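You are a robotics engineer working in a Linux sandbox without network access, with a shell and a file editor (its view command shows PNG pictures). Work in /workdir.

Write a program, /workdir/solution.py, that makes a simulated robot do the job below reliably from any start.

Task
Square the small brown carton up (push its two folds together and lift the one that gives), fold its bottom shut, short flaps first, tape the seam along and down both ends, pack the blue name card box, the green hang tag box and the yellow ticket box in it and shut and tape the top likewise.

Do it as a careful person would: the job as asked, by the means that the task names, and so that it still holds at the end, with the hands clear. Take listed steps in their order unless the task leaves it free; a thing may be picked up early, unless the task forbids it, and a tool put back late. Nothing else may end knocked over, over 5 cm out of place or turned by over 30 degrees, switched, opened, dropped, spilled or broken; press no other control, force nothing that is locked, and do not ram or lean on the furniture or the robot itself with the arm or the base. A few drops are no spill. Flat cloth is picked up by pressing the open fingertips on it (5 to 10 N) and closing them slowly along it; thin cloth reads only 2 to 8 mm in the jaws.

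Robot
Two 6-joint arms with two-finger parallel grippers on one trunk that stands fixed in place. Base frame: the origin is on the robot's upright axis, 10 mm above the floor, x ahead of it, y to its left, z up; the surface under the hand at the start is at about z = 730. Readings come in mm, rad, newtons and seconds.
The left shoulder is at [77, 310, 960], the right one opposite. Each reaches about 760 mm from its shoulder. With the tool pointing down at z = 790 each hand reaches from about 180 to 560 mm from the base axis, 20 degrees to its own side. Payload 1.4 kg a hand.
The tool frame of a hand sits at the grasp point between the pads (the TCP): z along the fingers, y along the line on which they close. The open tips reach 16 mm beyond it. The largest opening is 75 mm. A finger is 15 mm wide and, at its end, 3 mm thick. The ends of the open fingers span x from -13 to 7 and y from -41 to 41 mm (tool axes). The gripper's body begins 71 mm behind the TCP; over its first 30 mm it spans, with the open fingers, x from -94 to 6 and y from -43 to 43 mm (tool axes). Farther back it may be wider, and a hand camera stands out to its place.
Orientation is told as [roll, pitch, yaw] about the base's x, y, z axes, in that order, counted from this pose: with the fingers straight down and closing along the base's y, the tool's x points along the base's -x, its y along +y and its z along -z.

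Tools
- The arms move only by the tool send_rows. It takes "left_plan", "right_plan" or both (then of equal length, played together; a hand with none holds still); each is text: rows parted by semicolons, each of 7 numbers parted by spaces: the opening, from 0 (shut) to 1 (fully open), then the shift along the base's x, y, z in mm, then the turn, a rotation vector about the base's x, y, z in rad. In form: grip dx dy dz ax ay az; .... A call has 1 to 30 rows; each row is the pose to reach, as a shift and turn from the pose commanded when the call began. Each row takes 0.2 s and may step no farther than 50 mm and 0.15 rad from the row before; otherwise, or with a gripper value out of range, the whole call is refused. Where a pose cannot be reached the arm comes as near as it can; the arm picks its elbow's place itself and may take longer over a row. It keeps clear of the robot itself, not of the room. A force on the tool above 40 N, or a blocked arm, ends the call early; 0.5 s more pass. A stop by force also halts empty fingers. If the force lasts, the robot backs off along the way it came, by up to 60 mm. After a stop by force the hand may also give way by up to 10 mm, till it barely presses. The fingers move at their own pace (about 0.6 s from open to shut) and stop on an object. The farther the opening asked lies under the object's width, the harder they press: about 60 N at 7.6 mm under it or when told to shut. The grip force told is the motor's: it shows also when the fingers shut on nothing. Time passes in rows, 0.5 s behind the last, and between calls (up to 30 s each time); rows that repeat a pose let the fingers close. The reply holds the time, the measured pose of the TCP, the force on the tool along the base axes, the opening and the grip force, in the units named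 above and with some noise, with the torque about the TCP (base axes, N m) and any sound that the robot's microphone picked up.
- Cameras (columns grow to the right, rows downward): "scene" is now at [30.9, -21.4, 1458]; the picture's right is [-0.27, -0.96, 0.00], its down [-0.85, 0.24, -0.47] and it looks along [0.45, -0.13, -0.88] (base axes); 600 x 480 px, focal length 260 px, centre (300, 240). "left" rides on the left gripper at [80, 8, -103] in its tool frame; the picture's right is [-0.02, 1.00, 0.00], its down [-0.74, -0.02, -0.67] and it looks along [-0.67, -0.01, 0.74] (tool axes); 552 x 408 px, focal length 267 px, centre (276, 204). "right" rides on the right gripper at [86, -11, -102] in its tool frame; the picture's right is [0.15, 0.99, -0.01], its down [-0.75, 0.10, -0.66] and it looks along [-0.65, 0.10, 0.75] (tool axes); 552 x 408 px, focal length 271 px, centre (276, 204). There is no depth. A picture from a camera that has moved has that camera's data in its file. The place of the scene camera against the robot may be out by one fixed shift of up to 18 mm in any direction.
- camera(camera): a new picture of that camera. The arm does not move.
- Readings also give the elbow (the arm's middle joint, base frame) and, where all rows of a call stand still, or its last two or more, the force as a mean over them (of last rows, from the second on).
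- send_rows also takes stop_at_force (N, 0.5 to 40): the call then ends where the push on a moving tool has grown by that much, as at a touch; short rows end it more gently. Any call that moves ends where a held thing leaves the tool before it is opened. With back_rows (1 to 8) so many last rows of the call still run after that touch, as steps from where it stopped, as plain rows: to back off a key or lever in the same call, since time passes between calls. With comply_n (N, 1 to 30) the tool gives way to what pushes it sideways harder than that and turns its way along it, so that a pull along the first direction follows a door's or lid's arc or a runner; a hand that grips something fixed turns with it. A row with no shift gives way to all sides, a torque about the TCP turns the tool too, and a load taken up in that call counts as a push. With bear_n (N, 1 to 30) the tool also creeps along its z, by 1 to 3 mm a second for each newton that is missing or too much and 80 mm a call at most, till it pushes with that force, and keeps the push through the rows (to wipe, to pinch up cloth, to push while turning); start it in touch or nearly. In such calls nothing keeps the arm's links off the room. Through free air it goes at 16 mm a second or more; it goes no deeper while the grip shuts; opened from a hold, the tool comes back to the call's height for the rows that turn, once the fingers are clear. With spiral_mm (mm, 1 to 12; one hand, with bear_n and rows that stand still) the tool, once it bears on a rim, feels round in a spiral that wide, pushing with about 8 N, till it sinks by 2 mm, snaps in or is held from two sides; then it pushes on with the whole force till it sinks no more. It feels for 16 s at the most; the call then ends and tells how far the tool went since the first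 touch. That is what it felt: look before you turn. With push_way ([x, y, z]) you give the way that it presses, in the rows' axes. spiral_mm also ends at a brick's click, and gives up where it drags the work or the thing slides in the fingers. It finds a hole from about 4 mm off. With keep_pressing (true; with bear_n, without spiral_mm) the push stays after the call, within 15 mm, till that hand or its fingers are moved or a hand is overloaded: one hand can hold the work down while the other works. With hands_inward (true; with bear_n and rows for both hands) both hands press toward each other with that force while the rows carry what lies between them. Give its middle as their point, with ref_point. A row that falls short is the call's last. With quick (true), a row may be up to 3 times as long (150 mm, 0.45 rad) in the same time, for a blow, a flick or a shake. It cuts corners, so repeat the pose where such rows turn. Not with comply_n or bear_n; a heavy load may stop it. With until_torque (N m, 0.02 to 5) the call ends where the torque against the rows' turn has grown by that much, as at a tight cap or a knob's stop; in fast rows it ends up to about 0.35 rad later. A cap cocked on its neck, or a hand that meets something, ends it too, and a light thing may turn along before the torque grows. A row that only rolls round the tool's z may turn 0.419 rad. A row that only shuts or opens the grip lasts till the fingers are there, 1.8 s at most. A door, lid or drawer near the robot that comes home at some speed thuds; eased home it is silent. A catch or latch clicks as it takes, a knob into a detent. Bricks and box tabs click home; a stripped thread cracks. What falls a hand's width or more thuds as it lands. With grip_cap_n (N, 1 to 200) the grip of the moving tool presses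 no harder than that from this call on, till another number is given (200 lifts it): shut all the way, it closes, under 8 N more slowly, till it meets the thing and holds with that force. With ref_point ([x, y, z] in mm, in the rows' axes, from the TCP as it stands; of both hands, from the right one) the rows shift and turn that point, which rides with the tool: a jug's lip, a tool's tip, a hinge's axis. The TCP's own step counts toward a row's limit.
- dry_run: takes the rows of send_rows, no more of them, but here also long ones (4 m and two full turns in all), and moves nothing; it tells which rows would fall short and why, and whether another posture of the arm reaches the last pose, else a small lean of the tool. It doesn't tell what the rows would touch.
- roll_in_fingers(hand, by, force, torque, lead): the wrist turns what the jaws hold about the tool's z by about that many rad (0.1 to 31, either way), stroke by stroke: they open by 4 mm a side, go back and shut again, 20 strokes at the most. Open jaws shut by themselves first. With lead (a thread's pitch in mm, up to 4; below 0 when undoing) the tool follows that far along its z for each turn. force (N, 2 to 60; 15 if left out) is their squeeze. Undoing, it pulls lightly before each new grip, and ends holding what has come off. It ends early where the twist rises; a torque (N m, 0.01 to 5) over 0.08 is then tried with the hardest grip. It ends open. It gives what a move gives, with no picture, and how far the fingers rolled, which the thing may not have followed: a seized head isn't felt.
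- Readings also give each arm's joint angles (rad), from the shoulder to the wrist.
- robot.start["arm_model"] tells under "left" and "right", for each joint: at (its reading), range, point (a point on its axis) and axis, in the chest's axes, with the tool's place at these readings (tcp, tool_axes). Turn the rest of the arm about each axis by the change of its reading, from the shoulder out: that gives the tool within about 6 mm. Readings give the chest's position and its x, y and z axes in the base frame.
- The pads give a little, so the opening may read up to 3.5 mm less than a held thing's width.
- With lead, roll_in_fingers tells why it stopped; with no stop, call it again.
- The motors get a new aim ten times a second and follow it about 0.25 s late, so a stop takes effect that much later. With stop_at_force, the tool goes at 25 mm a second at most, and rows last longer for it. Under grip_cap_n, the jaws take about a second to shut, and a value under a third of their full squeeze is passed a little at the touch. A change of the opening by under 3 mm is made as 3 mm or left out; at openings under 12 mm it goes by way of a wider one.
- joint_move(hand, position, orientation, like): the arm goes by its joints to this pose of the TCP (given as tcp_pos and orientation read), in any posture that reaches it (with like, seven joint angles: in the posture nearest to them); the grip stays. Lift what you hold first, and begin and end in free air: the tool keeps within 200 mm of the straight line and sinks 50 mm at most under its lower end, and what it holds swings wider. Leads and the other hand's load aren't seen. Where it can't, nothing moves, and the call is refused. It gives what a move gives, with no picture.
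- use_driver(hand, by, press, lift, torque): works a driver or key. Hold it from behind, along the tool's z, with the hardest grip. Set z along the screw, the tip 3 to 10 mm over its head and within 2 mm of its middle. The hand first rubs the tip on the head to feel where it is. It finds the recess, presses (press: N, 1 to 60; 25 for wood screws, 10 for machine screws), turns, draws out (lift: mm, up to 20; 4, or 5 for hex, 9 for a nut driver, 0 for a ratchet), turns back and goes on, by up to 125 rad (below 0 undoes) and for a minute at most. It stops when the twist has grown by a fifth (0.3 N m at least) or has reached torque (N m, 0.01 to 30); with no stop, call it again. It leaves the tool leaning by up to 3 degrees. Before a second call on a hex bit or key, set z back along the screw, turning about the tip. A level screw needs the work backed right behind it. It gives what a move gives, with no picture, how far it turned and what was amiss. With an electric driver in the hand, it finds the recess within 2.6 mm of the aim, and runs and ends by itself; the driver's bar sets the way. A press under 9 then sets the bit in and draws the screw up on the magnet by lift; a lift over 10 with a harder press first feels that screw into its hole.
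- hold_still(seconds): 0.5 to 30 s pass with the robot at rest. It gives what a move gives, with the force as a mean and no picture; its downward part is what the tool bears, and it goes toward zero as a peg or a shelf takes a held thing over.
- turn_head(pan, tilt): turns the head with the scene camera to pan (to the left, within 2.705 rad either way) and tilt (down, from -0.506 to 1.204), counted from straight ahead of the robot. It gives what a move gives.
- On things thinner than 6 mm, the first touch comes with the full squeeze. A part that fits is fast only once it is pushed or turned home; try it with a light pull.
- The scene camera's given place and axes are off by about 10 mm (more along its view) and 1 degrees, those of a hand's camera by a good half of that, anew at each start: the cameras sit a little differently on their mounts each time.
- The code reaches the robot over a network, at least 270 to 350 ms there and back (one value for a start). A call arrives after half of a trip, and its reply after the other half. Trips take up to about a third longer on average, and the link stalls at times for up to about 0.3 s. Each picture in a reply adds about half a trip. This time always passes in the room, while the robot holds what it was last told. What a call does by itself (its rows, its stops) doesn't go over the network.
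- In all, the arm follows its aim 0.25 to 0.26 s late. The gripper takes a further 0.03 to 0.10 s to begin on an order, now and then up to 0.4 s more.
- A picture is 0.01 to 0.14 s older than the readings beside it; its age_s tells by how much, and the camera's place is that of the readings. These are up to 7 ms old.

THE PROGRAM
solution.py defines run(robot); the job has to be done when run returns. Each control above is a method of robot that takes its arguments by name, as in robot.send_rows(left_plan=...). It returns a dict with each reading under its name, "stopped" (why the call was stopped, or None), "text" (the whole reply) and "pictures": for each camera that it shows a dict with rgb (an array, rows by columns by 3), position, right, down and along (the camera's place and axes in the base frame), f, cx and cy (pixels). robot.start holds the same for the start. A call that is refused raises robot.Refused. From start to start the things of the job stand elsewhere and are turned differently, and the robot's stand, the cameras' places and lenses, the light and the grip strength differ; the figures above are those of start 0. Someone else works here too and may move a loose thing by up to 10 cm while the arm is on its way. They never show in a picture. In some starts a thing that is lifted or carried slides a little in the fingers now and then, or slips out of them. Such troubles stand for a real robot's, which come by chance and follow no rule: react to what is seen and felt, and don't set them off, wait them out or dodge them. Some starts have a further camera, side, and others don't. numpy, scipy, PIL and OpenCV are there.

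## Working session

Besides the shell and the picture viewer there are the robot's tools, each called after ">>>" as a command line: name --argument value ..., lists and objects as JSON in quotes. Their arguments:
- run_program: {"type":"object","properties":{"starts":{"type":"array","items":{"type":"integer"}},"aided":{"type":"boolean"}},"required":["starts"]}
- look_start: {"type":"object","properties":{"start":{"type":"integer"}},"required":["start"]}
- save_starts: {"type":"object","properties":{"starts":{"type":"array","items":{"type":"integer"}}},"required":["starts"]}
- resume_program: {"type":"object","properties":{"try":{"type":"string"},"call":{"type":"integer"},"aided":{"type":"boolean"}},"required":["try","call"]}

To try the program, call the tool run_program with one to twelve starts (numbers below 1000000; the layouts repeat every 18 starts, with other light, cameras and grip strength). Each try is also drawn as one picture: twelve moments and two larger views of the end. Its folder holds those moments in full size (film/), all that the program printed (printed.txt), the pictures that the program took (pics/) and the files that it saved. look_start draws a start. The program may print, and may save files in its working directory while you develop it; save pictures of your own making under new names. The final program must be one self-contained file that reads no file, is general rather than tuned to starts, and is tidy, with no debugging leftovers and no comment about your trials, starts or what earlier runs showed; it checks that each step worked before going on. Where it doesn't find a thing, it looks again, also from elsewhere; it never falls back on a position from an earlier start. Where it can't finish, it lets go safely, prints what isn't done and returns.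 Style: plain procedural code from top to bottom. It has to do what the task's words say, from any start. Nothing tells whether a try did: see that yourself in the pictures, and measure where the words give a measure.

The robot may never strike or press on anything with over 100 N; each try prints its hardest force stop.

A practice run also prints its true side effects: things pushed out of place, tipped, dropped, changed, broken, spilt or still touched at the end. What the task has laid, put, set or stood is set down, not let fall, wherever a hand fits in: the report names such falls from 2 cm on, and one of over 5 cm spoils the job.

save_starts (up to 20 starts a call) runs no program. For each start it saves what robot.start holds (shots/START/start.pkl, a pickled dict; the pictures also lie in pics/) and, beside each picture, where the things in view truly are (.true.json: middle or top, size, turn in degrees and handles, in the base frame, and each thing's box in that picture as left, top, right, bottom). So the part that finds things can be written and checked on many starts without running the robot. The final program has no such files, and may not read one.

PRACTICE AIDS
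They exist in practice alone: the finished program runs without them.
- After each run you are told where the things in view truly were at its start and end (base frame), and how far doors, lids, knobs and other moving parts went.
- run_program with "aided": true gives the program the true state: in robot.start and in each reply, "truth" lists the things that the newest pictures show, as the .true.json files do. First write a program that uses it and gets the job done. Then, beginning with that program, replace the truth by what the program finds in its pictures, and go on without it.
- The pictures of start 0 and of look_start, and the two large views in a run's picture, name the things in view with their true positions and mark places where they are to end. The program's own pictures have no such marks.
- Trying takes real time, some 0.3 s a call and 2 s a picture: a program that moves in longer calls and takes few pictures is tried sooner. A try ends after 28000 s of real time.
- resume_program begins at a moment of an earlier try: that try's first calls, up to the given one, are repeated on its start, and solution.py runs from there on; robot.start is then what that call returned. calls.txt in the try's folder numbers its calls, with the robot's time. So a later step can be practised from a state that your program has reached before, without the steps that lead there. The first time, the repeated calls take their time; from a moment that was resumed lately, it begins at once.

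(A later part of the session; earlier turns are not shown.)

```bash
cd /workdir && ls && wc -l src/*.py
```

```text
dev
pics
runs
shots
solution.py
src
start0
  313 src/a_motion.py
  247 src/b_room.py
  462 src/c_sight.py
  125 src/d_survey.py
  115 src/e_boxes.py
  150 src/f_square.py
  116 src/g_turn.py
  174 src/h_fold.py
  282 src/i_tape.py
   61 src/j_pack.py
   31 src/k_places.py
   26 src/m_run.py
 2102 total
```

```bash
cd /workdir && cat src/a_*.py src/b_*.py
```

```text
import re
from contextlib import suppress
from functools import partial
from itertools import product
from types import SimpleNamespace as Record

import cv2
import numpy as np
from scipy import ndimage
from scipy.optimize import least_squares
from scipy.spatial.transform import Rotation

# Lengths are in mm, angles in rad and forces in N, in the robot's base frame.
HANDS = ("left", "right")
SIDE = {"left": 1, "right": -1}
X, Y, Z = np.eye(3)
NONE = np.zeros(3)
DEG = np.pi / 180

S = Record()  # the robot, its last readings and what is known of the room


class Failed(Exception):
    """A step did not work and could not be put right."""


# ---------------------------------------------------------------- geometry

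def unit(v):
    return np.asarray(v, float) / np.linalg.norm(v)


def cross(a, b):
    return np.array([a[1] * b[2] - a[2] * b[1], a[2] * b[0] - a[0] * b[2], a[0] * b[1] - a[1] * b[0]])


def turn(vector):
    return cv2.Rodrigues(np.asarray(vector, float))[0]


def turn_vector(R):
    return Rotation.from_matrix(R).as_rotvec()


def heading(angle):
    return np.array([np.cos(angle), np.sin(angle), 0.0])


def bearing(v):
    return np.arctan2(v[1], v[0])


def wrap(angle, period=2 * np.pi):
    return (angle + period / 2) % period - period / 2


def tool_axes(along, camera_side):
    """Tool orientation with the fingers along one direction and the camera toward another."""
    z = unit(along)
    x = unit(camera_side - z * (camera_side @ z))
    return np.column_stack([x, cross(z, x), z])


# ---------------------------------------------------------------- the arms
# Joints: azimuth, shoulder, elbow, wrist pitch, wrist side lean, roll.

LOW = np.array([-2.58, -1.535, 0.30, -1.535, -1.535, -2.059])
HIGH = np.array([2.58, 2.059, 3.054, 1.535, 1.535, 2.059])
STIFFNESS = np.array([80, 80, 80, 10, 10, 10]) * 1000.0
GEAR_GIVE = np.array([0.04, 0.04, 0.04, 0.4, 0.4, 0.4]) * DEG / 1000
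FRICTION = np.array([3.7, 3.7, 3.7, 7.5, 7, 6]) / 1000
LOAD_FRICTION = np.array([0, 1.2, 1.2, 1.5, 5, 0]) / 1e6
UPPER_ARM, FOREARM, FOREARM_BEND = 264.0, np.hypot(245, 60), np.arctan2(60, 245)
TOOL_DOWN = np.diag([-1.0, 1.0, -1.0])
TIP = np.array([0.0, 0.0, 16.0])
OPEN = 75.0


def chain(hand, q):
    """TCP, tool axes, and each joint's place and axis."""
    ahead, left = heading(q[0]), heading(q[0] + np.pi / 2)
    root = np.array([60.0, 300.0 * SIDE[hand], 960.0])
    shoulder = root + 20 * ahead
    elbow = shoulder + UPPER_ARM * (np.sin(q[1]) * ahead + np.cos(q[1]) * Z)
    slope = q[1] + q[2] - FOREARM_BEND
    wrist = elbow + FOREARM * (np.sin(slope) * ahead + np.cos(slope) * Z)
    pitch = q[1] + q[2] + q[3]
    link = np.sin(pitch) * ahead + np.cos(pitch) * Z
    under = np.cos(pitch) * ahead - np.sin(pitch) * Z
    knuckle = wrist + 74 * link
    z = np.cos(q[4]) * link + np.sin(q[4]) * left
    x = np.cos(q[5]) * under + np.sin(q[5]) * cross(z, under)
    return (knuckle + 166.2 * z + 44 * x, np.column_stack([x, cross(z, x), z]),
            np.array([root, shoulder, elbow, wrist, knuckle, knuckle]), np.array([Z, left, left, left, -under, z]))


def joints_for(hand, p, R):
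    """The one posture that gives this pose. Beyond reach, the elbow angle comes out below its range."""
    z = R[:, 2]
    w = p - 166.2 * z - 44 * R[:, 0] - [60, 300 * SIDE[hand], 960]
    azimuth = bearing(w)
    ahead, left = heading(azimuth), heading(azimuth + np.pi / 2)
    pitch = wrap(np.arctan2(-z[2], z @ ahead) - 1) + 1
    r, v = w @ ahead - 20 - 74 * np.cos(pitch), w[2] + 74 * np.sin(pitch)
    d = np.clip(np.hypot(r, v), 30, UPPER_ARM + FOREARM - 0.01)
    shoulder = np.arctan2(r, v) - np.arccos((UPPER_ARM ** 2 + d * d - FOREARM ** 2) / (2 * UPPER_ARM * d))
    elbow = np.pi + FOREARM_BEND - np.arccos((UPPER_ARM ** 2 + FOREARM ** 2 - d * d) / (2 * UPPER_ARM * FOREARM))
    under = -np.sin(pitch) * ahead - np.cos(pitch) * Z
    return np.array([azimuth, shoulder, elbow - max(0, np.hypot(r, v) - d) / 100, pitch + np.pi / 2 - shoulder - elbow,
                     np.arcsin(np.clip(z @ left, -1, 1)), np.arctan2(cross(under, R[:, 0]) @ z, under @ R[:, 0])])


def joint_margin(q):
    """The least angle to a joint's limit; 2 mm left to stretch count as a degree."""
    return min(np.minimum(q - LOW, HIGH - q).min(), 0.56 * (q[2] - FOREARM_BEND) ** 2)


def torques(links, force, place):
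    return np.einsum("ij,ij->i", links[3], np.cross(place - links[2], force))


def own_weight(links):
    p, R, at, _ = links
    masses = ((2, 14.4, (at[1] + at[2]) / 2), (3, 9.6, (at[2] + at[3]) / 2), (4, 4.6, 0.2 * at[3] + 0.8 * at[4]),
              (6, 10.3, at[5] + 63 * R[:, 2]))
    return sum(torques(links, -weight * Z, place) * (np.arange(6) < count) for count, weight, place in masses)


def load_torques(hand, links):
    weight, place = S.arm[hand].load
    return torques(links, -weight * Z, links[0] + links[1] @ place)


def reading_error(hand, q):
    """What the true joint angles have over those that are read."""
    links = chain(hand, q)
    return S.arm[hand].offset + GEAR_GIVE * (own_weight(links) + load_torques(hand, links))


def read_pose(hand):
    return (np.array(S.now[hand + "_tcp_pos"], float),
            Rotation.from_euler("xyz", S.now[hand + "_orientation"]).as_matrix() @ TOOL_DOWN)


def read_joints(hand):
    return joints_for(hand, *read_pose(hand))


def true_pose(hand, q=None):
    q = read_joints(hand) if q is None else q
    p, R = chain(hand, q + reading_error(hand, q))[:2]
    return p + S.arm[hand].shift, R


def where(hand, point=TIP):
    p, R = true_pose(hand)
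    return p + R @ point


def aim(place, R, opening=0.0, push=NONE, point=TIP):
    """A goal for a hand: its point (tool axes) at this place, pushing with this force; opening in mm."""
    return Record(place=np.array(place, float), R=R, opening=opening, push=np.array(push, float), point=point)


def changed(goal, shift=NONE, **values):
    return Record(**{**vars(goal), "place": goal.place + shift, **values})


def posture(hand, goal):
    return joints_for(hand, goal.place - goal.R @ goal.point - S.arm[hand].shift, goal.R)


def reach_margin(hand, goals):
    return min(joint_margin(posture(hand, goal) - S.arm[hand].offset) for goal in goals)


def command_for(hand, goal):
    """The pose to command so that the soft joints come to rest at the goal and push as it says."""
    arm = S.arm[hand]
    q = posture(hand, goal)
    links = chain(hand, q)
    q = q - reading_error(hand, q)
    arm.sense = np.clip(arm.sense + (q - arm.wanted) / 0.003, -1, 1)
    arm.wanted = q
    effort = torques(links, goal.push, goal.place) - load_torques(hand, links)
    friction = FRICTION + LOAD_FRICTION * np.abs(effort - own_weight(links))
    q = q + effort / STIFFNESS + friction * arm.sense + arm.trim
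    return chain(hand, np.clip(q, LOW + 0.01, HIGH - 0.01))[:2]


def rows_for(paths):
    """For each row, every hand's opening and commanded pose; a step that is too long for one row is divided."""
    rows, last = [], {hand: S.arm[hand].command for hand in paths}
    for goals in zip(*paths.values()):
        commands = {hand: command_for(hand, goal) for hand, goal in zip(paths, goals)}
        steps = {hand: (p - last[hand][0], turn_vector(R @ last[hand][1].T)) for hand, (p, R) in commands.items()}
        count = 1 + int(max(max(np.linalg.norm(shift) / 49, np.linalg.norm(angle) / 0.145) for shift, angle in steps.values()))
        for part in np.arange(1, count + 1) / count:
            rows.append({hand: (goal.opening, last[hand][0] + part * steps[hand][0], turn(part * steps[hand][1]) @ last[hand][1])
                         for hand, goal in zip(paths, goals)})
        last = commands
    return rows


def play(paths, **options):
    """Sends each hand through its goals, one a row. Tells whether all rows were played."""
    rows = rows_for(paths)
    for first in range(0, len(rows), 30):
        plans, before = {}, {hand: (0, *S.arm[hand].command) for hand in paths}
        for hand, (_, p0, R0) in before.items():
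            part = [row[hand] for row in rows[first:first + 30]]
            plans[hand + "_plan"] = ";".join(" ".join("%.5f" % v for v in (opening / OPEN, *(p - p0), *turn_vector(R @ R0.T)))
                                             for opening, p, R in part)
            S.arm[hand].command = part[-1][1:]
        S.now = S.robot.send_rows(**plans, **options)
        S.heard += "".join(line for line in S.now["text"].splitlines() if line.startswith("heard"))
        short = dict(re.findall(r"(left|right) hand out of reach.*?row (\d+)", S.now["text"]))
        if S.now["stopped"] or short:
            for hand, path in paths.items():
                take_stock(hand, path[-1])
                if not S.now["stopped"]:
                    reached = min(map(int, short.values())) - (hand in short)
                    S.arm[hand].command, S.arm[hand].unsure = [before, *rows[first:]][reached][hand][1:], True
            return False
    for hand, path in paths.items():
        S.arm[hand].goal = path[-1]
    return True


def relax(hand):
    """Commands the arm to where it stands. After a row that fell short, its commanded pose is only roughly known."""
    pose = read_pose(hand)
    with suppress(S.robot.Refused):
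        S.now = S.robot.joint_move(hand=hand, position=list(S.now[hand + "_tcp_pos"]),
                                   orientation=list(S.now[hand + "_orientation"]), like=list(S.now[hand + "_joint angles"]))
        S.arm[hand].command, S.arm[hand].unsure = pose, False


def take_stock(hand, goal):
    """Notes that the arm is commanded to where it stands, as at the start and after a stop."""
    arm = S.arm[hand]
    arm.command, arm.wanted, arm.sense = read_pose(hand), read_joints(hand), np.zeros(6)
    arm.goal = aim(where(hand, goal.point), true_pose(hand)[1], goal.opening, point=goal.point)


def between(hand, a, b, part, by_joints):
    if by_joints:
        p, R = chain(hand, (1 - part) * posture(hand, a) + part * posture(hand, b))[:2]
        place = p + S.arm[hand].shift + R @ b.point
    else:
        place = (1 - part) * (a.place + a.R @ (b.point - a.point)) + part * b.place
        R = turn(part * turn_vector(b.R @ a.R.T)) @ a.R
    return aim(place, R, b.opening, (1 - part) * a.push + part * b.push, b.point)


def rows_needed(hand, a, b, step, by_joints):
    """So many rows keep each step within step mm, and its turn and change of force in proportion."""
    goals = [between(hand, a, b, part, by_joints) for part in np.linspace(0, 1, 5)]
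    need = 0
    for g, h in zip(goals, goals[1:]):
        shift = max(np.linalg.norm(h.place - g.place), np.linalg.norm(h.place - g.place - (h.R - g.R) @ b.point))
        angle = np.linalg.norm(turn_vector(h.R @ g.R.T))
        wrist = np.abs((posture(hand, h) - posture(hand, g))[3:] * [250, 180, 60]).max()
        need = max(need, max(shift / step, wrist / step, angle / 0.09) + np.linalg.norm(h.push - g.push) / 2.5)
    return max(1, int(np.ceil(4 * need)))


def move(step=30, by_joints=False, options=None, **goals):
    """Moves one hand, or both in step, through a goal or a list of goals."""
    goals = {hand: goal if isinstance(goal, list) else [goal] for hand, goal in goals.items()}
    paths = {hand: [] for hand in goals}
    last = {hand: S.arm[hand].goal for hand in goals}
    for hand in goals if by_joints else ():
        S.arm[hand].trim = np.zeros(6)
    for stage in zip(*goals.values()):
        stage = dict(zip(goals, stage))
        count = max(rows_needed(hand, last[hand], stage[hand], step, by_joints) for hand in stage)
        for hand in stage:
            paths[hand] += [between(hand, last[hand], stage[hand], (i + 1) / count, by_joints) for i in range(count)]
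        last = stage
    return play(paths, **(options or {}))


def miss(hand):
    """How far the hand is from its goal, not counting the direction in which it presses on something."""
    goal = S.arm[hand].goal
    error = goal.place - where(hand, goal.point)
    return np.linalg.norm(error - goal.push * (error @ goal.push) / (goal.push @ goal.push + 1e-9))


def settle(*hands, within=1.5, rounds=3):
    """Trims the commands till the readings agree with the goals, and leaves a push as it is."""
    for _ in range(rounds):
        off = [hand for hand in hands if miss(hand) > within]
        if not off:
            return
        for hand in off:
            arm = S.arm[hand]
            error = arm.wanted - read_joints(hand)
            pressing = torques(chain(hand, arm.wanted), arm.goal.push, arm.goal.place)
            error -= pressing / STIFFNESS * (pressing @ error) / (pressing @ (pressing / STIFFNESS) + 1e-9)
            arm.trim = np.clip(arm.trim + 0.6 * error, -0.05, 0.05)
            arm.sense = np.where(np.abs(error) > 0.002, 0.5 * (arm.sense + np.sign(error)), arm.sense)
        play({hand: [S.arm[hand].goal] for hand in off})


def wake(robot):
    S.robot, S.now, S.heard = robot, robot.start, ""
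    S.arm = {hand: Record(offset=np.zeros(6), shift=NONE, trim=np.zeros(6), load=(0.0, NONE), carried=np.zeros((0, 4)),
                          unsure=False) for hand in HANDS}
    for hand in HANDS:
        take_stock(hand, aim(NONE, TOOL_DOWN, min(OPEN, S.now[hand + "_width"])))


# ---------------------------------------------------------------- keeping clear

# Balls (x, y, z, radius) that cover one finger, less half the opening in y, and the gripper's body.
FINGER = np.array([[0, 1, 12, 4], [-4, 3, -5, 10], [-14, 6, -30, 18], [-12, 12, -56, 20], [-45, 8, -52, 20],
                   [-78, 6, -60, 16]], float)
GRIPPER = np.array([[-16, 22, -84, 23], [-16, -22, -84, 23], [-72, 22, -84, 23], [-72, -22, -84, 23],
                    [-44, 0, -115, 32], [-44, 0, -150, 32], [-44, 0, -185, 33]], float)


def balls(hand, q, opening):
    """The arm as balls, from the two fingertips back to the shoulder."""
    p, R, at, axes = chain(hand, q)
    one = FINGER + [0, opening / 2, 0, 0]
    lens = S.camera[hand].place
    stalk = [np.r_[lens + part * ([-15, 0, -130] - lens), r] for part, r in ((0, 18), (0.3, 10), (0.55, 10), (0.8, 10))]
    tool = np.vstack([np.stack([one, one * [1, -1, 1, 1]], 1).reshape(-1, 4), GRIPPER, stalk])
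    forearm = at[2] + 60 * turn(-(np.pi / 2 - FOREARM_BEND) * axes[1]) @ unit(at[3] - at[2])
    arm = [np.r_[at[4] + 55 * axes[4], 38], np.r_[(at[3] + at[4]) / 2 + 30 * axes[4], 35], np.r_[at[2], 55],
           np.r_[forearm, 52], np.r_[at[3], 44]]
    arm += [np.r_[place, 38] for place in np.linspace(forearm, at[3], 7)[1:-1]]
    arm += [np.r_[place, 42] for place in np.linspace(at[1], at[2], 6)]
    arm += [np.r_[at[0], 58], np.r_[at[0] - 60 * Z, 55]]
    return np.vstack([np.c_[p + tool[:, :3] @ R.T, tool[:, 3]], arm]) + np.r_[S.arm[hand].shift, 0]


def block(middle, R, size):
    return Record(middle=np.asarray(middle, float), R=R, half=np.asarray(size, float) / 2)


def distances(points, solid):
    d = np.abs((points - solid.middle) @ solid.R) - solid.half
    return np.linalg.norm(np.maximum(d, 0), axis=-1) + np.minimum(d.max(-1), 0)


def gap_to(shape, solids):
    return min([(distances(shape[:, :3], solid) - shape[:, 3]).min() for solid in solids], default=1000)


def gap_between(a, b):
    return (np.linalg.norm(a[:, None, :3] - b[:, :3], axis=2) - a[:, None, 3] - b[:, 3]).min()


def other(hand):
    return HANDS[hand == "left"]


def shape_at(hand, goal):
    return balls(hand, posture(hand, goal), goal.opening)


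def laden(hand, q, opening):
    """What the hand carries and the arm, as balls."""
    (p, R), carried = chain(hand, q)[:2], S.arm[hand].carried
    return np.vstack([np.c_[p + S.arm[hand].shift + carried[:, :3] @ R.T, carried[:, 3]], balls(hand, q, opening)])


def laden_at(hand, goal=None):
    goal = goal or S.arm[hand].goal
    return laden(hand, posture(hand, goal), goal.opening)


def clearance(hand, q, opening, solids, other_arm):
    shape = laden(hand, q, opening)
    return min((shape[:, 2] - shape[:, 3]).min() - S.table, gap_to(shape[:-8], solids), gap_between(shape, other_arm),
               gap_between(shape[:-16], shape[-8:]))


def obstacles(*but):
    trunk = [block([0, 0, 856], np.eye(3), [372, 1030, 44]), block([0, 0, 1180], np.eye(3), [60, 60, 660])]
    return trunk + [solid for name, solids in S.things.items() if name not in but for solid in solids]


def goal_at(hand, q, opening):
    p, R = chain(hand, q)[:2]
    return aim(p + S.arm[hand].shift + R @ TIP, R, opening)


def strained(hand, goal):
    """The pose that is commanded for a goal's push."""
    q = posture(hand, goal)
    return goal_at(hand, q + torques(chain(hand, q), goal.push, goal.place) / STIFFNESS, goal.opening)


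def route(hand, goal, wanted=25):
    """Postures by way of which the arm swings to the goal clear of everything known."""
    a, b = posture(hand, S.arm[hand].goal), posture(hand, goal)
    solids, other_arm = obstacles(), laden_at(other(hand))
    at_ends = [clearance(hand, q, goal.opening, solids, other_arm) for q in (a, b)]

    def lack(stops, worst):
        found = 0
        for q0, q1 in zip(stops, stops[1:]):
            for q in np.linspace(q0, q1, 2 + int(np.abs((q1 - q0) * [12, 12, 10, 7, 6, 5]).max()))[1:]:
                need = min(wanted, *(gap - 3 + 40 * np.abs(q - end).max() for gap, end in zip(at_ends, (a, b))))
                found = max(found, need - clearance(hand, q, goal.opening, solids, other_arm))
                if found >= worst:
                    return found
        return found

    best, least = [], lack([a, b], 1000)
    chance = np.random.default_rng(0)
    for attempt in range(150):
        if least <= 0:
            break
        raised = np.array([0, -0.25, -0.1, 0, 0, 0]) * chance.uniform(0.3, 1.8)
        vias = [np.clip(a + part * (b - a) + raised + chance.normal(0, 0.05 + attempt / 300, 6), LOW + 0.15, HIGH - 0.15)
                for part in ([0.5] if attempt % 2 == 0 else [0.15, 0.85])]
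        found = lack([a, *vias, b], least)
        if found < least:
            best, least = vias, found
    if least > wanted:
        raise Failed(f"the {hand} arm finds no free way")
    return [goal_at(hand, q, goal.opening) for q in best] + [goal]


def shy_away(hand):
    """Moves the arm a little, to where it has more room."""
    goal, solids, other_arm = S.arm[hand].goal, obstacles(), laden_at(other(hand))
    q = posture(hand, goal)
    freer = best_by_trial(lambda trial: clearance(hand, trial, goal.opening, solids, other_arm + [0, 0, 0, 25]),
                          np.maximum(q - 0.12, LOW + 0.05), np.minimum(q + 0.12, HIGH - 0.05), 40)
    move(15, by_joints=True, **{hand: goal_at(hand, freer, goal.opening)})


def travel(step=36, **goals):
    """Swings the hands to their goals, one after the other."""
    for hand, goal in goals.items():
        if reach_margin(hand, [goal]) < -4 * DEG:
            raise Failed(f"the {hand} arm does not reach where it has to")
        for attempt in range(4):
            if not move(step, by_joints=True, **{hand: route(hand, goal, 25 + 8 * attempt)}):
                shy_away(hand)
            elif S.arm[hand].unsure and attempt < 3 or miss(hand) > 25:
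                relax(hand)
            else:
                break
        else:
            raise Failed(f"the {hand} arm is held up on its way")


def parked(hand):
    return goal_at(hand, np.array([0.75 * SIDE[hand], -0.2, 1.75, 1.2, 0, 0]), S.arm[hand].goal.opening)


def park(*hands):
    travel(**{hand: parked(hand) for hand in hands if np.linalg.norm(where(hand) - parked(hand).place) > 25})


# ---------------------------------------------------------------- cameras

def picture_axes(picture):
    u, _, v = np.linalg.svd(np.column_stack([picture["right"], picture["down"], picture["along"]]))
    return u @ v


def learn_cameras():
    """Where each hand camera is said to sit on its tool. Each camera has an error, found by calibration."""
    S.camera = {"scene": Record(error=np.zeros(6))}
    for hand in HANDS:
        picture, (p, R) = S.now["pictures"][hand], read_pose(hand)
        S.camera[hand] = Record(place=R.T @ (picture["position"] - p), axes=R.T @ picture_axes(picture),
                                error=np.zeros(6))


def look(name):
    picture = S.robot.camera(camera=name)["pictures"][name]
    view = Record(name=name, rgb=np.asarray(picture["rgb"], np.float32), f=picture["f"],
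                  centre=np.array([picture["cx"], picture["cy"]]) - 0.5,
                  told=(np.array(picture["position"], float), picture_axes(picture)),
                  joints=read_joints(name) if name in HANDS else None,
                  arms=[balls(h, read_joints(h) + S.arm[h].offset, S.now[h + "_width"]) for h in HANDS])
    return located(view)


def located(view):
    """Gives the view its camera's place and axes by the present calibration."""
    camera = S.camera[view.name]
    if view.name in HANDS:
        p, R = true_pose(view.name, view.joints)
        place, axes = p + R @ camera.place, R @ camera.axes
    else:
        place, axes = view.told
    view.place, view.axes = place + axes @ camera.error[:3], axes @ turn(camera.error[3:])
    return view


def project(view, points):
    d = (points - view.place) @ view.axes
    return view.centre + view.f * d[..., :2] / np.maximum(d[..., 2:], 1)


def sample(image, pixels):
    """Values of an image at a 2-D array of pixel positions."""
    return cv2.remap(image, np.ascontiguousarray(pixels, np.float32), None, cv2.INTER_LINEAR,
                     borderMode=cv2.BORDER_REPLICATE)


def viewpoints(hand, target, count, distances_=(270, 340), least_slope=42 * DEG):
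    """Goals, as unlike each other as may be, from which the hand's camera looks down on the target."""
    sight = unit([-0.38, 0, 0.92])
    azimuth = bearing(target - [60, 300 * SIDE[hand], 0])
    solids, other_arm = obstacles(), laden_at(other(hand))
    found = []
    for pitch in np.arange(25, 120, 15) * DEG:
        for lean in np.arange(-60, 61, 20) * DEG:
            for roll in np.arange(-100, 101, 25) * DEG:
                R = chain(hand, [azimuth, 0, np.pi / 2, pitch, lean, roll])[1]
                for distance in distances_ if (R @ sight)[2] < -np.sin(least_slope) else ():
                    q = posture(hand, aim(target - distance * R @ sight, R, point=S.camera[hand].place))
                    if joint_margin(q) > 0.12 and clearance(hand, q, OPEN, solids, other_arm) > 45:
                        found.append(q)
    if not found:
        return []
    found = np.array(found)
    chosen = [found[np.argmin(np.linalg.norm(found - found.mean(0), axis=1))]]
    while len(chosen) < min(count, len(found)):
        apart = np.linalg.norm((found[:, None] - chosen) * [1, 1, 1, 1, 1.3, 0.6], axis=2).min(1)
        chosen.append(found[apart.argmax()])
    return [goal_at(hand, q, OPEN) for q in sorted(chosen, key=lambda q: q[5] + 0.5 * q[4])]


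def ease(hand, goals, solids):
    """How freely the arm passes through these goals: the less of its joints' margin (degrees) and its room (mm)."""
    worst = reach_margin(hand, goals) / DEG
    for goal in goals if worst > 0 else ():
        shape = shape_at(hand, goal)
        worst = min(worst, gap_to(shape[:-8], solids), (shape[6:, 2] - shape[6:, 3]).min() - S.table)
    return worst


def easiest(hand, plans, *touched):
    """The first plan, a list of goals, that the arm follows with ease; failing that, the least cramped one."""
    solids = obstacles(*touched)
    return max(plans, key=lambda goals: min(15, ease(hand, goals, solids)))


def best_by_trial(score, low, high, tries=150):
    """Values within the bounds that score well."""
    chance, found = np.random.default_rng(0), []
    for values in sorted(chance.uniform(low, high, (tries, len(low))), key=score)[-3:]:
        best = score(values)
        for size in np.linspace(0.12, 0.01, tries):
            trial = np.clip(values + chance.normal(0, size * np.subtract(high, low)), low, high)
            best, values = max((best, values), (score(trial), trial), key=lambda pair: pair[0])
        found.append(values)
    return max(found, key=score)
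```

```bash
cd /workdir && cat src/h_*.py
```

```text
# ---------------------------------------------------------------- folding the flaps

CREASE = 380.0  # N mm that fold a long flap
HOLDING_FORCE = 19


def upper_end():
    return BOTTOM if S.carton.stance[2, 2] > 0 else TOP


def on_flap(k, angle, radius):
    """The place on an upper flap's outer face at this distance from its hinge, and the way that shuts it."""
    wall = panels(S.carton)[3 * k]
    inward, c, s = wall.R[:, 1], np.cos(angle * DEG), np.sin(angle * DEG)
    hinge, way = wall.middle + wall.half[2] * Z + BOARD / 2 * inward, c * inward - s * Z
    return hinge + radius * (c * Z + s * inward) - BOARD * way, way


def set_flaps(ks, angle):
    keep_carton(with_flaps(S.carton, upper_end(), ks, angle))


def pad_on_flap(k, angle, radius, R, opening, face):
    """The fingers astride an upper flap, one pad bending it from its outer (1) or inner (-1) face."""
    place, way = on_flap(k, angle, radius)
    finger = -face * np.sign(R[:, 1] @ on_flap(k, 0, 0)[1])
    force = min(1, abs(angle) / 15) * CREASE * (WIDTH / LENGTH if k % 2 else 1) / radius
    return aim(place + BOARD * (face < 0) * way, R, opening, face * force * way, TIP + finger * opening / 2 * Y)


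def come_astride(paths):
    ready = {hand: changed(path[0], -8 * unit(path[1].push)) for hand, path in paths.items()}
    travel(**{hand: changed(ready[hand], 45 * Z) for hand in HANDS})
    settle(*HANDS, within=3)
    move(10, **ready)


def push_through(paths, most=12):
    """Takes the hands through their goals in step; a hand that lags pushes harder. Tells whether they got through."""
    extra = dict.fromkeys(paths, 0.0)
    for stage in zip(*paths.values()):
        stage = dict(zip(paths, stage))
        for attempt in range(5):
            move(6, **{hand: changed(goal, push=goal.push + extra[hand] * unit(goal.push)) for hand, goal in stage.items()})
            lags = {hand: (goal.place - where(hand, goal.point)) @ unit(goal.push) for hand, goal in stage.items()
                    if np.linalg.norm(goal.push) < most}
            for hand, lag in lags.items():
                force = np.linalg.norm(stage[hand].push)
                extra[hand] = np.clip(extra[hand] + 0.13 * lag, -force, most - force)
            if max(lags.values()) < 5:
                break
        if max(lags.values()) > 14:
            return False
    return True


def back_off(*hands, up=60):
    """The hands stop pushing and rise from where they are."""
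    here = {hand: changed(S.arm[hand].goal, place=where(hand, S.arm[hand].goal.point), push=NONE) for hand in hands}
    move(12, **{hand: [goal, changed(goal, up * Z)] for hand, goal in here.items()})


def spread_long_flaps():
    """A long flap that leans inward stands in the short ones' way. Both hands bend the long flaps a little outward."""
    leftward = heading(wrap(S.carton.yaw - np.pi / 2, np.pi) + np.pi / 2)
    paths = {hand: [pad_on_flap(k, angle, 52, tool_axes(-Z - 0.7 * SIDE[hand] * leftward, SIDE[hand] * leftward), 40, -1)
                    for angle in (0, -10, -18, -25)] for hand, k in zip(HANDS, (facing(X), facing(-X)))}
    come_astride({hand: [changed(path[0], -12 * unit(path[1].push)), path[1]] for hand, path in paths.items()})
    push_through({hand: path[1:] for hand, path in paths.items()})
    move(10, **{hand: [path[0], changed(path[0], 50 * Z)] for hand, path in paths.items()})


def push_short_flaps():
    """Both hands fold the short flaps at once, and far past level, as the card springs back."""
    keep_carton(carton_with(S.carton, shear=np.pi / 2))
    u, ks = heading(wrap(S.carton.yaw + np.pi / 2, np.pi) - np.pi / 2), [facing(Y), facing(-Y)]

    def pushing(hand, k, angle):
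        radius, tilt = np.interp(angle, [90, 165], [50, 46]), np.interp(angle, [110, 165], [18, 6])
        return pad_on_flap(k, angle, radius, leaning(SIDE[hand] * u, tilt, 20), np.interp(angle, [90, 120], [28, 12]), 1)

    paths = {hand: [pushing(hand, k, angle) for angle in range(0, 166, 15)] for hand, k in zip(HANDS, ks)}
    come_astride(paths)
    if not push_through({hand: path[1:-1] for hand, path in paths.items()}):
        back_off(*HANDS, up=110)
        return False
    move(6, **{hand: path[-1] for hand, path in paths.items()})
    move(10, **{hand: [changed(goal, push=NONE) for goal in paths[hand][:5:-1]]
                + [changed(paths[hand][6], 85 * Z - SIDE[hand] * 50 * u, push=NONE)] for hand in HANDS})
    set_flaps(ks, 88)
    return True


def fold_short_flaps():
    for attempt in range(3):
        bring_carton(S.folding, S.carton.stance)
        folded = push_short_flaps()
        locate_carton([S.carton], shear=0.04)
        if folded:
            return
        spread_long_flaps()
        locate_carton([S.carton], shear=0.04)
    raise Failed("the short flaps do not fold")


def creasing(place, inward, angle):
    """The open fingers side by side on a long flap that stands at this angle."""
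    slope = np.interp(angle, [0, 90], [25, 42]) * DEG
    return aim(place, tool_axes(np.cos(slope) * inward - np.sin(slope) * Z, -Z), 60,
               point=TIP + np.interp(angle, [20, 45], [-6, 4]) * X)


def crease_long_flap(hand):
    """The hand folds the long flap on its side shut, while the other one presses the carton down and leans against it."""
    k, holder = facing(SIDE[hand] * Y), other(hand)
    inward, angles = on_flap(k, 0, 0)[1], (15, 28, 41, 54, 66, 78, 90)

    def pushing(angle):
        place, way = on_flap(k, angle, 52)
        return changed(creasing(place, inward, angle), push=min(1, angle / 20) * CREASE / 52 * way)

    def holding(against):
        return changed(S.arm[holder].goal, place=where(holder, S.arm[holder].goal.point), push=-15 * Z - against * inward)

    travel(**{hand: changed(pushing(0), -35 * inward)})
    settle(hand, within=3)
    move(6, **{hand: pushing(0), holder: holding(0)})
    if not push_through({hand: [pushing(angle) for angle in angles],
                         holder: [holding(np.interp(angle, [15, 28, 78], [5.5, 6, 0])) for angle in angles]}):
        raise Failed("the long flaps do not fold")
    set_flaps([k], 90)
    return [changed(pushing(angle), push=NONE) for angle in (90, 66, 41, 20)]


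def crease_long_flaps():
    """Folds the long flaps shut, one after the other. They spring back about halfway."""
    bring_carton(S.taping[upper_end()], S.carton.stance)
    flap = panels(S.carton)[3 * facing(Y) + 1 + upper_end()]
    grip = pinch(flap, np.sign(flap.R[0, 0]), 25)
    travel(left=changed(grip, 55 * Z, opening=40))
    settle("left", within=3)
    move(10, left=changed(grip, opening=40))
    move(options=dict(grip_cap_n=FLAP_GRIP), left=[grip] * 6)
    right_away = crease_long_flap("right")
    move(12, left=[grip] + [changed(grip, up * Z, opening=30) for up in (0, 0, 55)])
    move(10, left=crease_long_flap("left"), right=right_away)
    set_flaps([facing(Y), facing(-Y)], 49)
    locate_carton([S.carton], shear=0.03, flaps=0.05 * (S.carton.flaps == 49 * DEG))
    if not stands_at(S.taping[upper_end()], 2.2):
        raise Failed("the carton has slid away")


def fork(middle, yaw, swivel, span, force):
    """The left fingertips on either side of the seam, the hand leaning back from the far end."""
    lean = heading(yaw - swivel)
    return aim(middle - 35 * heading(yaw), tool_axes(lean - 1.2 * Z, -lean), min(OPEN, span / np.cos(swivel)), -force * Z)


def hold_long_flaps():
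    """The left fingers, one on each long flap, press both shut and stay there."""
    k, yaw = facing(Y), wrap(S.carton.yaw, np.pi)
    across, path = heading(yaw + np.pi / 2), []
    for angle in (45, 55, 65, 75, 83, 90):
        place = on_flap(k, angle, 51)[0]
        aside = (place - S.carton.place) @ across
        path.append(fork(place - aside * across, yaw, S.taping[upper_end()].swivel, 2 * aside,
                         np.interp(angle, [45, 65, 90], [0.1, 11, 16])))
    travel(left=changed(path[0], 45 * Z, push=NONE))
    settle("left", within=2)
    if not push_through({"left": path}, most=22):
        raise Failed("the long flaps do not shut")
    move(left=changed(path[-1], place=where("left"), push=-HOLDING_FORCE * Z))
    set_flaps([k, facing(-Y)], 90)
```

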